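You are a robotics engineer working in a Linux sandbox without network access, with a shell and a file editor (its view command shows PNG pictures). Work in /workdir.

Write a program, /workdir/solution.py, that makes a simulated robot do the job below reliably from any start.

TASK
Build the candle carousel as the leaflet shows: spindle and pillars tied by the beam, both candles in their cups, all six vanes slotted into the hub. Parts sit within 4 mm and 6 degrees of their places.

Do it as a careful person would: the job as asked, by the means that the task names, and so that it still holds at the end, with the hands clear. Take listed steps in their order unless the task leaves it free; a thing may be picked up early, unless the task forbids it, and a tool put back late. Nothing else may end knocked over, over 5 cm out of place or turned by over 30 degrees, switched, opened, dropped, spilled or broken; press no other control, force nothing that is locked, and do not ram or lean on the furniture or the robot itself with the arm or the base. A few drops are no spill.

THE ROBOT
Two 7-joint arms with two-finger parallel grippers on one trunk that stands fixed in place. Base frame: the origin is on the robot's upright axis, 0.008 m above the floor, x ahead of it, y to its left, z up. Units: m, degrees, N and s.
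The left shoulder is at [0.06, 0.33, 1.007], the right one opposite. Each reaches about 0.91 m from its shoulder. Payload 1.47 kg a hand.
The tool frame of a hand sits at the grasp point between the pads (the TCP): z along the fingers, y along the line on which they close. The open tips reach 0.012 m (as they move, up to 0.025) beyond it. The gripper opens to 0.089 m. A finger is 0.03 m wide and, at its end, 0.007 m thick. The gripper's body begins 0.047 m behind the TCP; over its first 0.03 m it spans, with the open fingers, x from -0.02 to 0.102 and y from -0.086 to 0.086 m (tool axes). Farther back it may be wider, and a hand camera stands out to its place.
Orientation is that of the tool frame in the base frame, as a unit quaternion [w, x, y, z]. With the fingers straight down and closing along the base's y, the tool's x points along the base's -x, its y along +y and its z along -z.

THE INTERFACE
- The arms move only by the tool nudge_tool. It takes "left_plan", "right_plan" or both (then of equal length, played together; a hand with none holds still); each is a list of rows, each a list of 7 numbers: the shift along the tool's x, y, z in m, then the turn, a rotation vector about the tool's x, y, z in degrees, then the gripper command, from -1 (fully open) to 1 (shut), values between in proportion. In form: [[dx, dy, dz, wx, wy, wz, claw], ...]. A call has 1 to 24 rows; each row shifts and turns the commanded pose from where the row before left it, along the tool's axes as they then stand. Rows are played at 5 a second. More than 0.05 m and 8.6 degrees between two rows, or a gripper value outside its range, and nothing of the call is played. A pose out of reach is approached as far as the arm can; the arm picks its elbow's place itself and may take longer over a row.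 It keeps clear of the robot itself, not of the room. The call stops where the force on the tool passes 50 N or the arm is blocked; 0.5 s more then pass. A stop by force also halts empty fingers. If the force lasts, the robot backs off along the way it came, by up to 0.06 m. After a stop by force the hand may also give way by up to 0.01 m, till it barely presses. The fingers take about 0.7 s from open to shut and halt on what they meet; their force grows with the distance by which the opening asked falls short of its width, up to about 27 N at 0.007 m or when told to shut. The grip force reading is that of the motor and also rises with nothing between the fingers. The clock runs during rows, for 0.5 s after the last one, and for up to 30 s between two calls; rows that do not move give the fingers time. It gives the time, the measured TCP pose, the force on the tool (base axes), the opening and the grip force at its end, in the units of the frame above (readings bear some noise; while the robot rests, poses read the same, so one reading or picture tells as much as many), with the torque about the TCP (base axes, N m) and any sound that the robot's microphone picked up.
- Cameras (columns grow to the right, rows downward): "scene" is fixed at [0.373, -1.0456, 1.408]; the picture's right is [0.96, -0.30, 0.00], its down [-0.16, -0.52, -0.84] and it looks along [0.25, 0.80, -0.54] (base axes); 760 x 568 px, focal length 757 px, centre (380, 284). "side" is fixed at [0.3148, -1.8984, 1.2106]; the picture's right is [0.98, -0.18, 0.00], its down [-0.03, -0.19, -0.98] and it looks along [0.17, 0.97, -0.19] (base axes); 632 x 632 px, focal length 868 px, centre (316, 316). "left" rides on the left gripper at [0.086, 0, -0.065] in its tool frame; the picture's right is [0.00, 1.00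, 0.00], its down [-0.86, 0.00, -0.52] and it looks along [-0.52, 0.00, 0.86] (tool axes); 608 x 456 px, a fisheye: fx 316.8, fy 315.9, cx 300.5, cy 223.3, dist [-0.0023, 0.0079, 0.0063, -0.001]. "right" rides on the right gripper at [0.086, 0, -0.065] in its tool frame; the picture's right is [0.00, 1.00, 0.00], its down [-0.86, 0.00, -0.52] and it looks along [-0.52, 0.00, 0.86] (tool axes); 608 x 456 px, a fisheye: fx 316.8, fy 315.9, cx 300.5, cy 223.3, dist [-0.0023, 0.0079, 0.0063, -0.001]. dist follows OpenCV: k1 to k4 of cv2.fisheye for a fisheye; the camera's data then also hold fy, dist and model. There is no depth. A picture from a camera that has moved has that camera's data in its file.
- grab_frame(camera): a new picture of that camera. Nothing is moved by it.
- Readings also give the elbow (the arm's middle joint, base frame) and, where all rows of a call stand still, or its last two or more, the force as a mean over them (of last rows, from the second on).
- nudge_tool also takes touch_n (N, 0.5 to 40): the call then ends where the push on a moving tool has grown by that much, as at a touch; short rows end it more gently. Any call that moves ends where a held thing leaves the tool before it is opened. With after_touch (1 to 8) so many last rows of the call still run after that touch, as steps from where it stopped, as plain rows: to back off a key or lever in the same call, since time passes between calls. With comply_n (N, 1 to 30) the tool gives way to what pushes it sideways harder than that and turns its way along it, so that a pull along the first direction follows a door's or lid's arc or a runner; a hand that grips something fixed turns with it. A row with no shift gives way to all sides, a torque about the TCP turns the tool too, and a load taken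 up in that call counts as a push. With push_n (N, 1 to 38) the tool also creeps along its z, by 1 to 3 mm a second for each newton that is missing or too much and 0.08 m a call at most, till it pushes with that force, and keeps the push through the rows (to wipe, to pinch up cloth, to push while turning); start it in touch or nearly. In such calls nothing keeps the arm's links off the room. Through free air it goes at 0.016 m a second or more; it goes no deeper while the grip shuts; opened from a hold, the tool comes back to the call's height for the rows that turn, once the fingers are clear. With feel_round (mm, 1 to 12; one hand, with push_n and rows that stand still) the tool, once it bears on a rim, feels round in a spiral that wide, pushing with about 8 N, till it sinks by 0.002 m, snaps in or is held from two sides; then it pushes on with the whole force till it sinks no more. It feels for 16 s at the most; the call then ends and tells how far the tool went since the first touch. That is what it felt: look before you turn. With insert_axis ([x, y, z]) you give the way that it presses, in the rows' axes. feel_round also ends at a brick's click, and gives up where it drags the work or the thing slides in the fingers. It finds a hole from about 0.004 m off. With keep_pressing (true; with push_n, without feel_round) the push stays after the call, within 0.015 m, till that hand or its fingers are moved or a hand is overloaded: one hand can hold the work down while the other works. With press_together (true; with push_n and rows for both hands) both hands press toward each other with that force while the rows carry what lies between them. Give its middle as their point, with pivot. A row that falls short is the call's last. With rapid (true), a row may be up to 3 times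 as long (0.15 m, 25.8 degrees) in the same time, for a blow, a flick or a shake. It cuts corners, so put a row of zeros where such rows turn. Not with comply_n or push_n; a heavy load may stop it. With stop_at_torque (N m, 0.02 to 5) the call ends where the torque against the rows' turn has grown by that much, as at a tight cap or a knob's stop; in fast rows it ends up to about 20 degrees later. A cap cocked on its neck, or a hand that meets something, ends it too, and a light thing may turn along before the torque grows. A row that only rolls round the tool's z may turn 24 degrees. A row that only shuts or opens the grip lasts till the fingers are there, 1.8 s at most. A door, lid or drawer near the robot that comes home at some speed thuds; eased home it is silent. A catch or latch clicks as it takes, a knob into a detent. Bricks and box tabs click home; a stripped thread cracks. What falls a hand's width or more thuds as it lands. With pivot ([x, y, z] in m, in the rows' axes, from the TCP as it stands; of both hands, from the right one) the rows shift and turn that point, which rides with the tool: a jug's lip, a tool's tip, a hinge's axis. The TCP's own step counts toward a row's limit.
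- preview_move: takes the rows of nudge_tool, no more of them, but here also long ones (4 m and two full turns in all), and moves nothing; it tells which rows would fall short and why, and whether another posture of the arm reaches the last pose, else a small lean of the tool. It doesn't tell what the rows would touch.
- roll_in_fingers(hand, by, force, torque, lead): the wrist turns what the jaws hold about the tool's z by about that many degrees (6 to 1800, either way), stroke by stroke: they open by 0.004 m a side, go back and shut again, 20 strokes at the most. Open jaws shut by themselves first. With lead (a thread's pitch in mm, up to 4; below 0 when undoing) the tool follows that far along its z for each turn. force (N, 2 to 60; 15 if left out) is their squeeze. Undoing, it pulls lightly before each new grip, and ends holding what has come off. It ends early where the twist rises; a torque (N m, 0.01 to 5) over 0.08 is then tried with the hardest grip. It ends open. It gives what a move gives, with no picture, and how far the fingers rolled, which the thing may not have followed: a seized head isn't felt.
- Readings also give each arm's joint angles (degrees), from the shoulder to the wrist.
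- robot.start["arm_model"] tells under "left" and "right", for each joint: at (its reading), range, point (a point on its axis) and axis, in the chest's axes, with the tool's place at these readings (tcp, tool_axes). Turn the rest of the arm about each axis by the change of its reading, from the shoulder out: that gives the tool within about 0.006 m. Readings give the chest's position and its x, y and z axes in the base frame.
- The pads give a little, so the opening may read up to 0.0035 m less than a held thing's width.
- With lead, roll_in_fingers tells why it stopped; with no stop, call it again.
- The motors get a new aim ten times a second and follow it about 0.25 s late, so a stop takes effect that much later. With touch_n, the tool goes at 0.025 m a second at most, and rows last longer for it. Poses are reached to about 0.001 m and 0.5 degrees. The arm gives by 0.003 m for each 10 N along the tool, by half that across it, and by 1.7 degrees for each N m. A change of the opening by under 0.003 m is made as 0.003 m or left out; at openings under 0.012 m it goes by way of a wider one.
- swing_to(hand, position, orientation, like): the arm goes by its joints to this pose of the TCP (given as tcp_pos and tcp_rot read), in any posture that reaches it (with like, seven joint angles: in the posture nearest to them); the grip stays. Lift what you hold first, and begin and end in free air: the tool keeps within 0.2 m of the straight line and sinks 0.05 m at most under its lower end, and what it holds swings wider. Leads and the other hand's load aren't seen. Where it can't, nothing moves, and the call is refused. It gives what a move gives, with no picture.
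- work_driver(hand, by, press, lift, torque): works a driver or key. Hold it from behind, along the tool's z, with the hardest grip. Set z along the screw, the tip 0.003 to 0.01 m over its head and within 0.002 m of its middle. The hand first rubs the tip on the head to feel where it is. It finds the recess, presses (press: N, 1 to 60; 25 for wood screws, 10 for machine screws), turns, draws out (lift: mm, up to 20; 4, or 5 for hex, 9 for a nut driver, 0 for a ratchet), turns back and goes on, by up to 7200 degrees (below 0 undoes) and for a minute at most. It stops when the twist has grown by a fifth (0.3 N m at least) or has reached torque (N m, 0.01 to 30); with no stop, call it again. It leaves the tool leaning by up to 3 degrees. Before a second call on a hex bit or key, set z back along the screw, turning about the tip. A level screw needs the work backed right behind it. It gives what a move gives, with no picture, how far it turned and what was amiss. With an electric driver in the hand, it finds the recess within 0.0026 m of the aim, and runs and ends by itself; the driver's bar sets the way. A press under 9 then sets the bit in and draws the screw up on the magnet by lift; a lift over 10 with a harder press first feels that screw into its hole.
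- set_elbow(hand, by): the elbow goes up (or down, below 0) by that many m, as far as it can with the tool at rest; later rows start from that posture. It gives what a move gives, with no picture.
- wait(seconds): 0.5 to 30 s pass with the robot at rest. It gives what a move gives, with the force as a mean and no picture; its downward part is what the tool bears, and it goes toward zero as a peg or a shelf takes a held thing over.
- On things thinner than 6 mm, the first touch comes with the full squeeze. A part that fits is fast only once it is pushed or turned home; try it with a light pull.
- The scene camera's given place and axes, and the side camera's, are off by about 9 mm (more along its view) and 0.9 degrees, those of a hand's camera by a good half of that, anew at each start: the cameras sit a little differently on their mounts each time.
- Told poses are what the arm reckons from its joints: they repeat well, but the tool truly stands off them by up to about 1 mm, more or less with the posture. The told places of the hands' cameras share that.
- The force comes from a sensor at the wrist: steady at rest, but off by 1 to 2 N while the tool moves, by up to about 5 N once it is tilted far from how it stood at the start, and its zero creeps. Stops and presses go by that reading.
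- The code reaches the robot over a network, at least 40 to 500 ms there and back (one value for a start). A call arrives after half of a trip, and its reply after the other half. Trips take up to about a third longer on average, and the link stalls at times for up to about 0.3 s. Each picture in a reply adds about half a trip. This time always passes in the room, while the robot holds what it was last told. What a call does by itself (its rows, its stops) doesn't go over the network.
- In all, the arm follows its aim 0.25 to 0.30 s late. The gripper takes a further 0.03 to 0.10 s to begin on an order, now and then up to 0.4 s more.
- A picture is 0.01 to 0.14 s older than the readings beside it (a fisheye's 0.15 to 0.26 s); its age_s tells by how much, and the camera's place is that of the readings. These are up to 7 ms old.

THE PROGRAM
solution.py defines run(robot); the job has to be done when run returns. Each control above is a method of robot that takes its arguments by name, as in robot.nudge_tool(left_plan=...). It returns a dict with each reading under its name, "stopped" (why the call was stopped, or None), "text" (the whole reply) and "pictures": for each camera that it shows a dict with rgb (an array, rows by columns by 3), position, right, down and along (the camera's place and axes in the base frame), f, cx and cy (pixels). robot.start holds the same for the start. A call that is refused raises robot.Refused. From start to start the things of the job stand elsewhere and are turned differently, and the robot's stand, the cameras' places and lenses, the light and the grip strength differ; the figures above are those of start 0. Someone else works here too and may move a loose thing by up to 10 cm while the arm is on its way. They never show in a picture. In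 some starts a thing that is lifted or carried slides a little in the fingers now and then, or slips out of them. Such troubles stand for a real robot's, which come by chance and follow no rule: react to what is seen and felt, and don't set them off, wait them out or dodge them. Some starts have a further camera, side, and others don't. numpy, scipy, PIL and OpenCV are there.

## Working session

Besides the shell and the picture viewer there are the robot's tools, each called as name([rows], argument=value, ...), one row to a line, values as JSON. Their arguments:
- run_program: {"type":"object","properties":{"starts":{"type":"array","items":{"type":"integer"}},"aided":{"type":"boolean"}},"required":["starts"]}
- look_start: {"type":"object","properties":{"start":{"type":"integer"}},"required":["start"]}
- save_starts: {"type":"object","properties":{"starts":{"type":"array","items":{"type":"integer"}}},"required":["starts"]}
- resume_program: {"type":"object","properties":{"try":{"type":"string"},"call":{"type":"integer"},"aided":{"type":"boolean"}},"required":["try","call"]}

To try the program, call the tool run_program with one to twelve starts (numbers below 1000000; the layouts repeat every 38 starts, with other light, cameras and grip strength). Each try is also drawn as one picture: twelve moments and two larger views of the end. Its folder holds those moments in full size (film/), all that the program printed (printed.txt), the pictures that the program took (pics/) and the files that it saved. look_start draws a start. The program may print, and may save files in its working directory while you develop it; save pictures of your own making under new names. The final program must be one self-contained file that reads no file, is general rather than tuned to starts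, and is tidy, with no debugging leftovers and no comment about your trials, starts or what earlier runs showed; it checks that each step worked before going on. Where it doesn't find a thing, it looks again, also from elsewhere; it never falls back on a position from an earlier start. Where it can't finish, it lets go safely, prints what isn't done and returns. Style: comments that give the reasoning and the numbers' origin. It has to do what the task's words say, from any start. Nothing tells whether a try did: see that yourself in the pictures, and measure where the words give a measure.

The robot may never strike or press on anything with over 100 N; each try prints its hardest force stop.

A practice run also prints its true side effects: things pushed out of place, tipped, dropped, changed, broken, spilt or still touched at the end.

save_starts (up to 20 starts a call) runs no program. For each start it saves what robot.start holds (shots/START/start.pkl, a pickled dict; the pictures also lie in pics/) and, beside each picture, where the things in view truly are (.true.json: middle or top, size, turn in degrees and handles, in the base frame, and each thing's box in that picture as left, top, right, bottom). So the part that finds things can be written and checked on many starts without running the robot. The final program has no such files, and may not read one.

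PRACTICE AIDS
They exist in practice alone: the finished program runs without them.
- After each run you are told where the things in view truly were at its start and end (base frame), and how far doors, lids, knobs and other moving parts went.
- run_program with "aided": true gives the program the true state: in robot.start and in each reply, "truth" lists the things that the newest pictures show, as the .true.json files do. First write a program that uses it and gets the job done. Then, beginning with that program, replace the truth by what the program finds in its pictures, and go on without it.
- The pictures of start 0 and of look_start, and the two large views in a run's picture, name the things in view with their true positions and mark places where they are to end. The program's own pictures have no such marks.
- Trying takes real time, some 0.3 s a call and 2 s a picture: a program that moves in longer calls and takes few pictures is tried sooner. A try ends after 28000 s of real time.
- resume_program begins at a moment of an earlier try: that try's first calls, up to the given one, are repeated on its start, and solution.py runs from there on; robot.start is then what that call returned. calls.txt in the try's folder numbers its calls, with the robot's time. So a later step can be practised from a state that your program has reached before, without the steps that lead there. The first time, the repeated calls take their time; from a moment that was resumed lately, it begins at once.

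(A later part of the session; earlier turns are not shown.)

```bash
cd /workdir && cat src/f_arm.py src/g_cell.py
```

```text
# ======================================================================================
# An arm: its joints, and the rows that move it
# ======================================================================================

class Mishap(Exception):
    """A step did not go as planned; the message says what was seen or felt."""


class Arm:
    OPEN = 88.9      # mm
    WRIST = 0.247    # m from the TCP back to the sixth joint

    def __init__(self, robot, name):
        self.robot, self.name = robot, name
        start = robot.start
        model = start['arm_model'][name]
        chest = frame(start['chest position'], *np.array(start['chest axes'])[[2, 0]])
        self.model_angles, self.limits = np.array(model['at']), np.array(model['range'])
        self.points, self.axes = apply(chest, model['point']), unit(rotate(chest, model['axis']))
        self.model_tool = chest @ frame(model['tcp'], *np.array(model['tool_axes'])[[2, 0]])
        self.shoulder = self.points[0]
        self.side = np.sign(self.shoulder[1])
        self.gap, self.hand, self.load, self.grasp = np.inf, None, None, None
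        self.read(start)
        self.aim, self.asked_gap = self.pose, self.OPEN
        self.told_mount = inverse(self.pose) @ told_camera(start['pictures'][name])
        self.mount, self.error = Placed(self.told_mount), Placed(np.eye(4))
        self.cast = colour_cast(start['pictures'][name]['rgb'])

    def read(self, reply):
        w, *xyz = reply[self.name + '_tcp_rot']
        self.pose = shift(*reply[self.name + '_tcp_pos'])
        self.pose[:3, :3] = Rotation.from_quat([*xyz, w]).as_matrix()
        self.angles = np.array(reply[self.name + '_joint angles'])
        self.force = np.array(reply[self.name + '_ft_force'])
        gap = reply[self.name + '_finger_gap'] / MM
        if abs(gap - self.gap) > 0.25:    # less is noise
            self.gap, self.hand = gap, Thing(hand_shape(round(gap, 1)), np.eye(4), self)

    def check_grip(self, reply):
        if self.load and (self.gap < 0.6 * self.grasp.width or 'left the tool' in (reply['stopped'] or '')):
            part, self.load = self.load, None
            raise Mishap(f'the {part.shape.name} slipped out of the {self.name} hand')

    # ---- joints ----

    def forward(self, angles):
        """For rows of joint angles: the tool's poses, and each joint's point and axis."""
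        poses = np.tile(np.eye(4), (len(angles), 1, 1))
        points, axes = np.empty((2, len(angles), 7, 3))
        turns = np.radians(angles - self.model_angles)[:, :, None, None]
        for j, (point, axis) in enumerate(zip(self.points, self.axes)):
            rotation = poses[:, :3, :3]
            points[:, j], axes[:, j] = rotation @ point + poses[:, :3, 3], rotation @ axis
            cross = np.array([[0, -axis[2], axis[1]], [axis[2], 0, -axis[0]], [-axis[1], axis[0], 0]])
            rotation = rotation @ (np.eye(3) + np.sin(turns[:, j]) * cross
                                   + (1 - np.cos(turns[:, j])) * (cross @ cross))
            poses[:, :3, :3], poses[:, :3, 3] = rotation, points[:, j] - rotation @ point
        return poses @ self.model_tool, points, axes

    def solve(self, poses, near, rounds=16):
        """Joint angles for poses by damped least squares, and by how much (m) each falls short."""
        angles = np.broadcast_to(near, (len(poses), 7))
        lever = 0.2    # m that a radian counts for
        for left in range(rounds, 0, -1):
            tools, points, axes = self.forward(angles)
            turned = Rotation.from_matrix(poses[:, :3, :3] @ tools[:, :3, :3].transpose(0, 2, 1))
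            miss = np.c_[poses[:, :3, 3] - tools[:, :3, 3], lever * turned.as_rotvec()]
            moves = np.concatenate([np.cross(axes, tools[:, None, :3, 3] - points), lever * axes], 2)
            # What freedom is left keeps the elbow up.
            ease = -np.radians(angles) * [0, 0, 0.2 * (left > 3), 0, 0, 0, 0]
            wanted = miss - np.einsum('nj,njk->nk', ease, moves)
            normal = moves.transpose(0, 2, 1) @ moves + 1e-4 * np.eye(6)
            step = np.degrees(ease + (moves @ np.linalg.solve(normal, wanted[..., None]))[..., 0])
            step /= np.maximum(np.abs(step).max(1, keepdims=True) / 25, 1)
            angles = np.clip(angles + step, self.limits[:, 0] + 4, self.limits[:, 1] - 4)
        return angles, length(miss)

    def first_guess(self, poses, bend):
        """Postures near poses, with the elbow up and the wrist bent one way (1) or the other (-1)."""
        angles = np.tile([0.0, 5, 0, 115, 0, 50 * bend, 0], (len(poses), 1))
        wrists = poses[:, :3, 3] - self.WRIST * poses[:, :3, 2]

        def swivel(joint, now, wanted):
            axis = axes[:, joint]
            now, wanted = np.cross(axis, now), np.cross(axis, wanted)
            sine, cosine = (np.cross(now, wanted) * axis).sum(1), (now * wanted).sum(1)
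            angles[:, joint] = wrap(angles[:, joint] + np.degrees(np.arctan2(sine, cosine)))

        _, points, axes = self.forward(angles)
        swivel(0, points[:, 4] - self.shoulder, wrists - self.shoulder)
        bends = np.linspace(178, 25, 20)
        spans = length(self.forward(np.outer(bends, np.eye(7)[3]))[1][:, 4] - self.shoulder)
        angles[:, 3] = np.interp(length(wrists - self.shoulder) - 0.04 * bend, spans, bends)
        _, points, axes = self.forward(angles)
        swivel(1, points[:, 4] - self.shoulder, wrists - self.shoulder)
        for joint, column in ((4, 2), (5, 2), (6, 0)):
            tools, _, axes = self.forward(angles)
            swivel(joint, tools[:, :3, column], poses[:, :3, column])
        return angles

    def postures(self, poses):
        """The easiest posture for each pose and its strain, which is infinite out of reach."""
        guesses = np.vstack([self.first_guess(poses, bend) for bend in (1, -1)])
        angles, short = self.solve(np.vstack([poses, poses]), guesses)
        strain = np.where(short < 0.5 * MM, self.strain(angles), np.inf)
        best = strain.reshape(2, -1).argmin(0) * len(poses) + np.arange(len(poses))
        return angles[best], strain[best]

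    def strain(self, angles):
        """How awkward postures are: near a joint's limit, stretched out, or with the wrist rolled."""
        room = np.minimum(angles - self.limits[:, 0], self.limits[:, 1] - angles)
        cramped = (ramp(room, np.array([40, 40, 40, 25, 50, 30, 50]), 0) ** 2).sum(1)
        return 3 * cramped + 3 * ramp(angles[:, 3], 60, 25) ** 2 + (angles[:, 4] / 160) ** 2 + (angles[:, 2] / 70) ** 2

    def link_balls(self, angles):
        """Balls (x, y, z, radius) along the upper arm and the forearm, for rows of joint angles."""
        _, points, axes = self.forward(angles)
        wrist, elbow = points[:, 4], points[:, 3]
        # The forearm runs along the fifth joint's axis, which passes beside the elbow.
        crook = wrist + axes[:, 4] * ((elbow - wrist) * axes[:, 4]).sum(1, keepdims=True)
        centres = np.concatenate([np.linspace(points[:, 0], elbow, 4, axis=1),
                                  np.linspace(crook, wrist, 7, axis=1)], 1)
        return np.concatenate([centres, np.full((*centres.shape[:2], 1), 0.075)], 2)

    # ---- moving ----

    def play(self, poses, gap=None, **options):
        """Lead the tool through poses, a row each. Returns why it stopped early, or None."""
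        self.asked_gap = self.asked_gap if gap is None else min(gap, self.OPEN)
        claw = 1 - 2 * self.asked_gap / self.OPEN
        for first in range(0, len(poses), 24):
            rows, way = [], [self.aim]
            for pose in poses[first:first + 24]:
                # Rows are played to 0.1 mm; rounding them here keeps that from adding up.
                step = untwist(inverse(self.aim) @ pose)
                move, spin = step[:3].round(4), np.degrees(step[3:]).round(2)
                rows.append(np.r_[move, spin, claw].tolist())
                way += self.line(self.aim @ twist(np.r_[move, np.radians(spin)]), 0.5)
                self.aim = way[-1]
            reply = self.robot.nudge_tool(**{self.name + '_plan': rows}, **options)
            self.read(reply)
            if reply['stopped']:
                # After a touch the rows go on from their own line, as far as the tool got.
                self.aim = min(way, key=lambda pose: length((pose - self.pose)[:3, 3]))
            distance, angle = apart(self.aim, self.pose)
            short = distance > 4 * MM or angle > 2
            if short:
                self.aim = self.pose
            self.check_grip(reply)
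            if reply['stopped'] or short:
                'as much as' in str(reply['stopped']) or log(self.name, 'STOP', reply['stopped'], round(distance * 1e3, 1), round(angle, 1))  # DEV
                return reply['stopped'] or 'the arm fell short'
        return None

    def line(self, goal, step, start=None):
        """Poses along the straight line to goal, at most step (mm, or degrees up to 8) apart."""
        start = self.aim if start is None else start
        whole = untwist(inverse(start) @ goal)
        steps = max(length(whole[:3]) / (step * MM), np.degrees(length(whole[3:])) / min(8, step))
        count = max(1, int(np.ceil(steps - 0.01)))
        return [start @ twist(whole * (i + 1) / count) for i in range(count)]

    def glide(self, goal, step=20, **options):
        return self.play(self.line(goal, step), **options)

    def move(self, goal, step=20, **options):
        """A glide that nothing should stop."""
        stopped = self.glide(goal, step, **options)
        if stopped:
            raise Mishap(stopped)

    def set_gap(self, gap):
        if abs(gap - self.asked_gap) > 0.5:
            self.play([self.aim], gap)

    def swing(self, posture, pose=None):
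        """Go by the joints to posture, which puts the tool at pose."""
        pose = self.forward(posture[None])[0][0] if pose is None else pose
        x, y, z, w = Rotation.from_matrix(pose[:3, :3]).as_quat().tolist()
        try:
            reply = self.robot.swing_to(hand=self.name, position=pose[:3, 3].tolist(),
                                        orientation=[w, x, y, z], like=posture.tolist())
        except self.robot.Refused:
            # The robot does not take every swing, so the way is halved, and a short one goes by rows.
            if np.abs(posture - self.angles).max() > 20 and max(np.divide(apart(pose, self.pose), (0.04, 10))) > 1:
                self.swing((self.angles + posture) / 2)
                self.swing(posture, pose)
            else:
                self.move(pose)
            return
        self.read(reply)
        self.aim = pose if apart(pose, self.pose)[0] < 3 * MM else self.pose
        self.check_grip(reply)
        if reply['stopped']:
            raise Mishap(reply['stopped'])

    def follow(self, route, goal):
        self.error = Placed(np.eye(4))    # each posture has an error of its own
        for posture in route[1:-1]:
            self.swing(posture)
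        self.swing(route[-1], goal)


# ======================================================================================
# The work cell: keeping clear of things, getting about, and choosing where to look from
# ======================================================================================

def carry(poses, points):
    """Points of the tool frame in the base frame, for each of the tool's poses."""
    return points @ poses[:, :3, :3].transpose(0, 2, 1) + poses[:, None, :3, 3]


class Cell:
    def __init__(self, robot):
        self.robot = robot
        self.arms = [Arm(robot, 'left'), Arm(robot, 'right')]
        self.things = []
        self.table = None

    def other(self, arm):
        return self.arms[arm is self.arms[0]]

    def standing(self):
        return [thing for thing in self.things if not thing.holder]

    # ---- keeping clear ----

    def clearances(self, arm, poses, angles, gap, load=None, skip=(), rivals=()):
        """For each pose, the hand's distance from the table, from each thing and from each of
        the other arm's postures in rivals. load is a thing with its pose in the tool frame."""
        balls = hand_shape(round(gap)).balls.copy()
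        # The fingertips' shape is known best; what lies farther back gets a wider berth.
        balls[:, 3] += 5 * MM * ramp(balls[:, 2], -10 * MM, -70 * MM)
        if load:
            held = load.shape.balls
            balls = np.vstack([balls, np.c_[apply(load.pose, held[:, :3]), held[:, 3]]])
        links = arm.link_balls(angles)
        centres = np.concatenate([carry(poses, balls[:, :3]), links[:, 4:, :3]], 1)
        radii = np.r_[balls[:, 3], links[0, 4:, 3]]

        def from_shape(shape, pose):
            local = apply(inverse(pose), centres.reshape(-1, 3)).reshape(centres.shape)
            room = np.full(centres.shape[:2], FAR)
            near = length(np.maximum(np.abs(local - shape.middle) - shape.extent, 0)) - radii < FAR
            room[near] = shape.distance(local[near]) - np.broadcast_to(radii, near.shape)[near]
            return room.min(1)

        # The arms' own feet and their pedestal end 0.14 m ahead of the shoulders.
        result = [(centres[..., 2] - radii).min(1) - self.table.height,
                  (centres[..., 0] - radii)[:, :len(balls)].min(1) - arm.shoulder[0] - 0.08]
        result += [from_shape(thing.shape, thing.place) for thing in self.standing() if thing not in skip]
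        other = self.other(arm)
        for posture in rivals:
            hand, tool = hand_shape(round(other.gap)), other.forward(posture[None])[0][0]
            big = np.vstack([other.link_balls(posture[None])[0],
                             np.c_[apply(tool, hand.balls[-3:, :3]), hand.balls[-3:, 3]]])
            room = (cdist(centres.reshape(-1, 3), big[:, :3]) - big[:, 3]).min(1)
            room = (room.reshape(centres.shape[:2]) - radii).min(1)
            if other.load:
                room = np.minimum(room, from_shape(other.load.shape, tool @ other.load.pose))
            result.append(np.minimum(room, from_shape(hand, tool)) - 25 * MM)
        return np.minimum(np.column_stack(result), FAR)

    def crowding(self, *arguments, **options):
        """A cost for passing close to things; infinite where the hand would touch one."""
        room = self.clearances(*arguments, **options)
        return np.where(room.min(1) < -1 * MM, np.inf, (ramp(room, 20 * MM, 0) ** 2).sum(1))

    # ---- getting about ----

    def waypoints(self, arm, goal, angles, count=40):
        """Postures that may lie on a way to goal: drawn back and up from either end, and between."""
        random = np.random.default_rng(0)
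        poses = np.repeat([arm.pose, goal], count, 0)
        steps = np.array([0.15, 0.25, 0.15]) * random.random((2 * count, 3)) * (random.random((2 * count, 3)) < 0.7)
        poses[:, :3, 3] += (-steps[:, :1] * poses[:, :3, 2] + steps[:, 1:2] * Z
                            + steps[:, 2:] * unit(arm.side * Y + random.normal(size=(2 * count, 3))))
        near = arm.solve(poses, np.repeat([arm.angles, angles], count, 0), 8)[0]
        corners = np.array([near[:count], near[count:], np.tile(self.perch(arm)[1], (count, 1))])
        blends = np.einsum('nk,knj->nj', random.dirichlet([0.8, 0.8, 0.4], count), corners)
        return np.vstack([near, blends, corners[2, :1]])

    def route(self, arm, goal, angles, tries=120):
        """Postures from the arm's own to angles that keep 25 mm from things, or else 10 mm, or as
        much as the ends do; or None. The shortest way over the waypoints is tried, and legs that
        prove blocked are struck out."""
        def room(path):
            return self.clearances(arm, arm.forward(path)[0], path, arm.gap, arm.load,
                                   rivals=[self.other(arm).angles])

        @functools.lru_cache(None)
        def least_room(i, j):
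            return room(np.linspace(nodes[i], nodes[j], 3 + int(sweeps[i, j] / 25))).min(0)

        nodes = np.vstack([arm.angles, angles, self.waypoints(arm, goal, angles)])
        sweeps = cdist(nodes * JOINT_SWEEP, nodes * JOINT_SWEEP, 'cityblock')
        rooms = room(nodes)
        for berth in (25 * MM, 10 * MM):
            wanted = np.minimum(np.minimum(rooms[0], np.maximum(rooms[1], 2 * MM)) - 2 * MM, berth)
            free = (rooms >= wanted).all(1)
            legs = (sweeps + 200) * np.outer(free, free)    # each leg also takes a start and a stop
            for _ in range(tries):
                following = dijkstra(legs, indices=1, return_predecessors=True)[1]
                if following[0] < 0:
                    break
                way = [0]
                while way[-1] != 1:
                    way.append(following[way[-1]])
                blocked = [leg for leg in zip(way, way[1:]) if (least_room(*leg) < wanted).any()]
                if not blocked:
                    return list(nodes[way])
                for i, j in blocked:
                    legs[i, j] = legs[j, i] = 0
                    # Other legs from the same waypoints are likely to be blocked too.
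                    for node in {i, j} - {0, 1}:
                        legs[node] *= 1.1
        return None

    def travel(self, arm, goal, near=None):
        """Take the tool to goal through free air, in a posture near the given one."""
        angles = (arm.postures(goal[None]) if near is None else arm.solve(goal[None], near))[0][0]
        route = self.route(arm, goal, angles)
        if route is None:
            raise Mishap(f'the {arm.name} hand found no free way')
        arm.follow(route, goal)

    def park(self, arm):
        if apart(arm.pose, self.perch(arm)[0])[0] > 5 * MM:
            self.travel(arm, *self.perch(arm))

    def perch(self, arm):
        """A pose high on the arm's own side, out of the other's way, and its posture."""
        pose = shift(*arm.shoulder + [0.33, 0.06 * arm.side, 0.14]) @ turn(Y, -20) @ DOWN
        return pose, arm.postures(pose[None])[0][0]

    # ---- looking ----

    def look(self, *arms):
        """A view from each of arms. Pictures are a little old, so the arms come to rest first."""
        reply = self.robot.wait(seconds=0.5)
        for arm in self.arms:
            arm.read(reply)
            arm.check_grip(reply)
        pictures = {arm: self.robot.grab_frame(camera=arm.name)['pictures'][arm.name] for arm in arms}
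        for arm, picture in pictures.items():
            # A picture's data tell the hand's turn to one more decimal than the readings.
            arm.pose = told_camera(picture) @ inverse(arm.told_mount)
        return [View(picture, arm, self.arms) for arm, picture in pictures.items()]

    def vantage(self, arm, points, dislike, covers=(), rivals=(), distances=(0.16, 0.2, 0.25, 0.32)):
        """The best pose to see points from, its posture and its cost. dislike rates the
        directions from the points to the camera; covers are (shape, pose) that may hide them."""
        middle = points.mean(0)
        directions = np.array([np.cos(rise) * heading(azimuth) + np.sin(rise) * Z
                               for rise in np.radians([5, 17, 30, 45, 60, 75])
                               for azimuth in range(0, 360, 15 if rise < 1 else 30)])
        eyes = np.vstack([middle + distance * directions for distance in distances]
                         + [(arm.pose @ arm.mount.pose)[:3, 3]])
        costs = dislike(unit(eyes - middle)) + 10 * length(eyes - middle)
        costs[length(eyes - arm.shoulder) > 0.85] = np.inf
        for i in np.flatnonzero(np.isfinite(costs)):
            costs[i] += 8 * hidden(eyes[i], points, covers, 2 * MM).mean()
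        holds = np.array([turn(Z, roll) @ turn(X, -tilt) @ inverse(arm.mount.pose)
                          for roll in range(0, 360, 45) for tilt in (0, 18)])
        poses = np.vstack([frame(eye, middle - eye, np.cross(middle - eye, Z)) @ holds
                           for eye in eyes[:-1]] + [arm.pose[None]])
        # Staying put saves a move, which is worth a slightly poorer view.
        costs = np.r_[np.repeat(costs[:-1], len(holds)), costs[-1] - 0.7]
        local = carry(np.linalg.inv(poses), points).reshape(-1, 3)
        lens = self.robot.start['pictures'][arm.name]
        lost = ~in_picture(lens, project(lens, apply(inverse(arm.mount.pose), local)), 20)
        lost |= hand_shape(round(arm.gap)).hides(arm.mount.pose[:3, 3], local, 2 * MM)
        costs += 8 * lost.reshape(len(poses), -1).mean(1)
        best = None, None, np.inf
        order = np.argsort(costs)
        for batch in np.array_split(order, len(order) // 250):
            if costs[batch[0]] + 0.3 >= best[2]:
                break
            angles, strain = arm.postures(poses[batch])
            total = costs[batch] + strain + np.abs(angles - arm.angles).max(1) / 300
            hopeful = total < best[2]
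            if hopeful.any():
                total[hopeful] += 2 * self.crowding(arm, poses[batch][hopeful], angles[hopeful],
                                                    arm.gap, rivals=rivals)
                for i in np.argsort(total)[:4]:
                    if total[i] < best[2] and self.route(arm, poses[batch][i], angles[i], 20):
                        best = poses[batch][i], angles[i], total[i]
        return best


FAR = 55 * MM                                         # clearances beyond this are all alike
JOINT_SWEEP = np.array([10, 10, 8, 8, 4, 5, 2.5])    # mm that the hand sweeps for a degree of each joint
```

```bash
cd /workdir && cat src/h_scene.py src/i_plan.py
```

```text
# ======================================================================================
# The scene: what lies where, and what is built
# ======================================================================================

MOUNT_DOUBT = doubt((4, 4, 7), 0.5)    # a good half of the fixed cameras' 9 mm and 0.9 degrees
STANCE_DOUBT = doubt(0.7, 0.2)         # the tool stands off its told pose by up to about 1 mm
# How a seated part can shift and lean, with about 0.5 mm of play all round in each joint.
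PLAY = {
    SPINDLE: doubt(0.3, (1, 1, 0.01)), PILLAR: doubt(0.3, (0.4, 0.4, 0.01)), CANDLE: doubt(0.4, (1, 1, 0.01)),
    BEAM: doubt(0.7, 0.5), HUB: doubt((1, 1, 0.4), (2.5, 2.5, 4), raised(HUB_HOLE)), VANE: doubt(0.3, 2.5),
}
SURE = 0.5    # the share of a thing's outline that has to show for it to count as seen

# Rounds of places to look from: x, y toward the arm's side, and the tool's yaw and pitch.
# Each round is a zigzag, so that no two things stay in line with all of its views.
LOOKOUTS = [((0.64, 0.45, -20, 32), (0.62, 0.05, -50, 30), (0.42, 0.2, 0, 48)),
            ((0.4, 0.5, -30, 25), (0.66, 0.25, 10, 40), (0.36, 0.02, -20, 35)),
            ((0.52, 0.62, -50, 40), (0.7, 0.14, -25, 28), (0.3, 0.3, -10, 30))]


def lifted(pose, height):
    return shift(z=height) @ pose


def nominal(part):
    """The seat that a borne part is nearest to, turned as the part is where it is free to turn."""
    seat = min(SEATS[part.shape], key=lambda pose: apart(pose, part.pose)[0])
    spin = bearing((inverse(seat) @ part.pose)[:, 0])
    count = len(SPINS[part.shape])
    return seat @ turn(Z, spin if count == len(ROUND) else spin - wrap(spin, 360 / count))


def at_home(part):
    """Whether a borne part sits in its seat, with a margin on the 4 mm that are allowed."""
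    distance, angle = apart(nominal(part), part.pose)
    return distance < 3 * MM and angle < 7


class Scene(Cell):
    def __init__(self, robot):
        super().__init__(robot)
        self.base = None
        self.lookouts = itertools.cycle(LOOKOUTS)
        # Till the table is found, all below the shoulders counts as taken.
        self.table = Table(self.arms[0].shoulder[2] - 0.03)

    def seated(self, shape):
        return [thing for thing in self.things if thing.shape is shape and thing.bearer]

    def loose(self, shape):
        return [thing for thing in self.things if thing.shape is shape and not thing.bearer]

    def missing(self, shape):
        return len(SEATS[shape]) - len(self.seated(shape) + self.loose(shape))

    def bearer_for(self, shape):
        return next(iter(self.seated(HUB)), None) if shape is VANE else self.base

    def free_seats(self, shape):
        return [seat for seat in SEATS[shape]
                if all(apart(seat, part.pose)[0] > 10 * MM for part in self.seated(shape))]

    def with_borne(self, thing):
        return [each for each in self.things if thing in each.chain()]

    # ---- the whole table ----

    def survey(self):
        """Find everything anew, from more and more places while a part is missing."""
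        views = []
        for _ in LOOKOUTS:
            views += self.look_round(next(self.lookouts))
            self.read_survey(views)
            if not any(self.missing(shape) for shape in SEATS):
                return
        if not self.base:
            raise Mishap('the base was not found')

    def look_round(self, lookouts):
        views = []
        for arm in self.arms:
            if not arm.load:
                arm.set_gap(Arm.OPEN)
            for x, y, yaw, pitch in lookouts:
                pose = (shift(x, y * arm.side, arm.shoulder[2] + 0.09)
                        @ turn(Z, yaw * arm.side) @ turn(Y, -pitch) @ DOWN)
                if self.route(arm, pose, arm.postures(pose[None])[0][0]):
                    self.travel(arm, pose)
                    views += self.look(arm)
            self.park(arm)
        return views

    def read_survey(self, views):
        first = self.base is None
        if first:
            self.find_mounts(views)
        # The chart covers what the arms can reach.
        chart = Chart(views, (0.22, -0.85), (1.05, 0.85))
        if first:
            shoulder = self.arms[0].shoulder
            height = chart.table_height(shoulder[2] - 0.4, shoulder[2] - 0.15)
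            self.table = Table(height, chart.table_outline(height))
        if not self.find_base(chart, first):
            return
        believed = {shape: len(self.seated(shape)) for shape in SEATS}
        self.things = [self.base] + [arm.load for arm in self.arms if arm.load]
        # From the top down, so that what hides a part is known before that part is judged.
        for shape in (HUB, VANE, BEAM, PILLAR, SPINDLE, CANDLE):
            self.find_seated(views, shape, believed[shape])
        for shape in (LEAFLET, BLOCK, RAIL):
            self.things += find(chart, shape, RESTS[shape], self.table, self.things)
        for rests in (LAID_OUT, RESTS):
            for shape in (SPINDLE, PILLAR, BEAM, HUB, CANDLE, VANE):
                if self.missing(shape):
                    self.things += find(chart, shape, rests[shape], self.table, self.things, self.missing(shape))
        log('SURVEY', len(views), [(t.shape.name[:2] + '+' * bool(t.bearer), *(apply(t.place, t.shape.middle) * 1e3).round().astype(int).tolist()) for t in self.things])  # DEV

    def find_mounts(self, views):
        """Each camera sits a little off its told place; its own fingers show by how much."""
        for arm in self.arms:
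            own = [view for view in views if view.arm is arm]
            for reach, share in ((45, 1.0), (15, 0.1)):
                Fit(own, {arm.mount: share * doubt((4, 4, 7), 0.05)}).hunt(arm.mount, [arm.hand], reach)
            Fit(own, {arm.mount: MOUNT_DOUBT}).settle([arm.hand])

    def find_base(self, chart, first):
        """The first time, the base also gives the table's height and settles the cameras' mounts."""
        base, views, fits = self.base or Thing(BASE, None), chart.views, []
        poses = [pose for _, pose in chart.candidates(BASE, RESTS[BASE], self.table)[:2]]
        for base.pose in poses + [base.pose] * (not first):
            spread = level_doubt(base, (3, 3, 5 if first else 0.2), (0.01, 0.01, 2))
            fits.append((refine(views, base, self.with_borne(base), spread)[0], base.pose))
        share, base.pose = max(fits, key=lambda fit: fit[0], default=(0, None))
        if share < SURE / 2:
            return False
        doubts = {base: spread} | {view.errors[view.arm]: STANCE_DOUBT / 9 for view in views}
        doubts |= {arm.mount: MOUNT_DOUBT for arm in self.arms if first}
        Fit(views, doubts, self.with_borne(base)).settle([base, *views[0].hands * first], (6, 3, 2))
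        self.base, self.table.height = base, base.pose[2, 3]
        log('base', base.pose[:3, 3] * 1e3, '%.2f %d' % agreement(views, base, self.with_borne(base)), *[mmdeg(inverse(a.told_mount) @ a.mount.pose) for a in self.arms])  # DEV
        return True

    def find_seated(self, views, shape, believed):
        """Try a part in each seat. As many as were believed to be there need less proof."""
        bearer, fits = self.bearer_for(shape), []
        for seat in SEATS[shape] if bearer else ():
            parts = [Thing(shape, seat @ turn(Z, spin), bearer=bearer)
                     for spin in (range(0, 60, 10) if shape is HUB else [0])]
            spread = PLAY[shape] + doubt((0.5, 0.5, 2), 0.2)
            fits.append(max(((refine(views, part, self.things, spread)[0], part) for part in parts),
                            key=lambda fit: fit[0]))
        for rank, (share, part) in enumerate(sorted(fits, key=lambda fit: -fit[0])):
            log('seat?', shape.name, round(share, 2), mmdeg(inverse(nominal(part)) @ part.pose))  # DEV
            if self.missing(shape) and share > (0.35 if rank < believed else SURE):
                if not at_home(part):
                    part.pose, part.bearer = part.place, None
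                self.things.append(part)

    # ---- the carousel ----

    def measure(self, views, part=None, spread=None):
        """Fit the carousel to close views, and with it a part that is in doubt by spread.

        The cameras' own places are fitted too, so what comes out well is how things stand to
        each other, which is what a joint needs.
        """
        built = [thing for thing in self.with_borne(self.base) if thing is not part]
        doubts = {view.errors[view.arm]: STANCE_DOUBT for view in views}
        doubts |= {thing: PLAY[thing.shape] for thing in built if thing.bearer}
        doubts[self.base] = doubt((0.5, 0.5, 0.05), (0.01, 0.01, 0.3))
        if part:
            doubts[part] = spread
        fit = Fit(views, doubts, self.things, {thing: nominal(thing) for thing in built if thing.bearer})
        shaky = self.seated(HUB) + self.seated(SPINDLE) * (not self.seated(BEAM))
        steady = [thing for thing in built if not set(thing.chain()) & set(shaky)]
        hands = [arm.hand for arm in self.arms if arm.load]
        for view in views:
            fit.hunt(view.errors[view.arm], steady, 8, [view])
        fit.settle(steady + hands, (3,))
        for thing in shaky + [part] * bool(part):
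            fit.hunt(thing, self.with_borne(thing), 24)
        covariances = fit.settle(built + hands + [part] * bool(part), (3, 2, 2))
        for t in shaky + [part] * bool(part):  # DEV
            log('  measured', t.shape.name, ['%.2f %d' % agreement([v], t, self.things) for v in views], mmdeg(inverse(fit.priors[t]) @ t.pose), np.sqrt(np.diag(covariances[t]))[:3] * 1e3)  # DEV
        log('  errors', *[mmdeg(v.errors[v.arm].pose).round(1) for v in views])  # DEV
        log('  shares', *[t.shape.name[:2] + ' %.2f/%d' % agreement(views, t, self.things) for t in built])  # DEV
        snap(views, hands + built + [part] * bool(part), self.things)  # DEV
        for thing in built:
            share, count = agreement(views, thing, self.things)
            if count > 50 and share < 0.3:
                raise Mishap(f'the {thing.shape.name} is not where it was')


# ======================================================================================
# Planning: which hand takes which part, how, and where to
# ======================================================================================

STAND_OFF = 55 * MM    # the straight stretch to and from a grasp

# A part's pose, labelled so that a grasp fits it as it is, and the arm's posture there.
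Stop = collections.namedtuple('Stop', 'cost pose angles')
# One carry. way is the part's pose on its bearer, or None if it is only put down to be taken anew.
Carry = collections.namedtuple('Carry', 'cost part arm grasp start end way')


class Planner(Scene):
    def efforts(self, arm, poses, gap, skip):
        """How awkward it is to hold the tool at each of poses and to get there, along the
        fingers or from above; and the postures."""
        angles, costs = np.zeros((len(poses), 7)), np.full(len(poses), np.inf)
        wrists = poses[:, :3, 3] - arm.WRIST * poses[:, :3, 2]
        open_ = (poses[:, 2, 2] < 0.1) & (length(wrists - arm.shoulder) < 0.74)
        if open_.any():
            angles[open_], costs[open_] = arm.postures(poses[open_])
        for back, up in ((0, 0), (12, 0), (30, 0), (55, 0), (0, 25), (0, 55)):
            open_ = np.isfinite(costs)
            if open_.any():
                stations = raised(up) @ poses[open_] @ raised(-back)
                costs[open_] += 0.3 * self.crowding(arm, stations, angles[open_], gap, skip=skip)
                if back + up > 50:
                    near, short = arm.solve(stations, angles[open_], 8)
                    costs[open_] += np.where(short < 1 * MM, arm.strain(near) / 4, np.inf)
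        return costs, angles

    def stops(self, part, poses, labels, arm, grasp):
        """For each of the part's poses, the easiest Stop among its labels."""
        poses = (np.array(poses)[:, None] @ np.array(labels)).reshape(-1, 4, 4)
        costs, angles = self.efforts(arm, poses @ grasp.pose, grasp.gap, [part])
        best = costs.reshape(-1, len(labels)).argmin(1) + np.arange(0, len(poses), len(labels))
        return [Stop(costs[i], poses[i], angles[i]) for i in best]

    def holds(self, part):
        """The (arm, grasp, Stop) by which a part can be taken where it is."""
        if part.holder:
            return [(part.holder, part.holder.grasp, Stop(0.0, part.place, part.holder.angles))]
        holds = [(arm, grasp, self.stops(part, [part.pose], SYMMETRIES[part.shape], arm, grasp)[0])
                 for arm, grasp in itertools.product(self.arms, GRASPS[part.shape])]
        return sorted((hold for hold in holds if np.isfinite(hold[2].cost)),
                      key=lambda hold: hold[1].cost + hold[2].cost)

    def seating(self, part, ways, arm, grasp):
        """The easiest Stop with the part in one of ways, and that way."""
        bearer = self.bearer_for(part.shape).place
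        stop, = self.stops(part, [bearer], ways, arm, grasp)
        return stop if grasp.firm else stop._replace(cost=np.inf), inverse(bearer) @ stop.pose

    def direct(self, parts, ways):
        """The easiest Carry of any of parts into one of ways, or None."""
        best, least = None, np.inf
        for part in parts:
            for arm, grasp, start in self.holds(part):
                if grasp.firm and grasp.cost + start.cost < least:
                    end, way = self.seating(part, ways, arm, grasp)
                    if grasp.cost + start.cost + end.cost < least:
                        least = grasp.cost + start.cost + end.cost
                        best = Carry(least, part, arm, grasp, start, end, way)
        return best

    def free_spots(self, part, count=2):
        """Places on the table with room all round, not far from the part or from both arms."""
        spots = np.array([(x, y, self.table.height + 10 * MM)
                          for x in np.arange(0.3, 0.75, 0.02) for y in np.arange(-0.6, 0.61, 0.02)])
        room = np.min([thing.shape.distance(apply(inverse(thing.place), spots))
                       for thing in self.standing() if thing is not part]
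                      + [[self.table.room(spot) for spot in spots]], 0)
        scores = np.minimum(room, 0.11) - 0.04 * length(spots - part.place[:3, 3]) - 0.1 * length(spots[:, :2] - [0.45, 0])
        scores[room < min(part.shape.radius, 0.07) + 10 * MM] = -np.inf
        for _ in range(count):
            if np.isfinite(scores.max()):
                spot = spots[scores.argmax()]
                scores[length(spots - spot) < 0.2] = -np.inf
                yield spot[:2]

    def layovers(self, part):
        """Poses in which the part could be put down."""
        return [shift(*spot, self.table.height) @ turn(Z, yaw) @ shift(*-apply(rest, part.shape.middle)[:2]) @ rest
                for spot in self.free_spots(part) for rest, period in LAYOVERS[part.shape]
                for yaw in np.arange(0, period, 30)]

    def indirect(self, part, ways=None):
        """The first Carry of the easiest chain that puts the part down once or twice on its way
        to one of ways; without ways, of the easiest that just puts it down. Or None."""
        layovers, labels = self.layovers(part), SYMMETRIES[part.shape]
        if not layovers:
            return None
        onward = np.zeros(len(layovers))
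        if ways:
            holds = list(itertools.product(self.arms, GRASPS[part.shape]))
            there = np.array([[stop.cost + grasp.cost / 2 for stop in self.stops(part, layovers, labels, arm, grasp)]
                              for arm, grasp in holds])
            seats = np.array([self.seating(part, ways, arm, grasp)[0].cost + grasp.cost / 2 for arm, grasp in holds])
            onward = (there + seats[:, None]).min(0)
            onward = np.minimum(onward, 3 + (there + (there + onward).min(1, keepdims=True)).min(0))
        carries = [Carry(grasp.cost + start.cost + end.cost + more, part, arm, grasp, start, end, None)
                   for arm, grasp, start in self.holds(part)
                   for end, more in zip(self.stops(part, layovers, labels, arm, grasp), onward)]
        return min((carry for carry in carries if np.isfinite(carry.cost)), key=lambda carry: carry.cost, default=None)

    def about_spindle(self, angle):
        axis = shift(*self.seated(HUB)[0].place[:3, 3])
        return axis @ turn(Z, angle) @ inverse(axis)

    def stroke(self, angles):
        """The easiest way to turn the hub by one of angles with the fingers astride a vane:
        (cost, vane, arm, grasp, Stop, angle), or None."""
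        rotor, strokes = self.with_borne(self.seated(HUB)[0]), []
        for vane, arm, grasp, angle in itertools.product(self.seated(VANE), self.arms, FORKS, angles):
            arc = np.array([self.about_spindle(part_way) for part_way in np.linspace(0, angle, 5)])
            costs, postures = self.efforts(arm, arc @ vane.place @ grasp.pose, grasp.gap, rotor)
            # Rows can't take the arm from one kind of posture to another.
            if np.isfinite(costs.max()) and np.abs(np.diff(postures, axis=0)).max() < 15 + abs(angle) / 2:
                strokes.append((costs.max() + grasp.cost + abs(angle) / 200, vane, arm, grasp,
                                Stop(costs[0], vane.place, postures[0]), angle))
        return min(strokes, key=lambda stroke: stroke[0], default=None)
```

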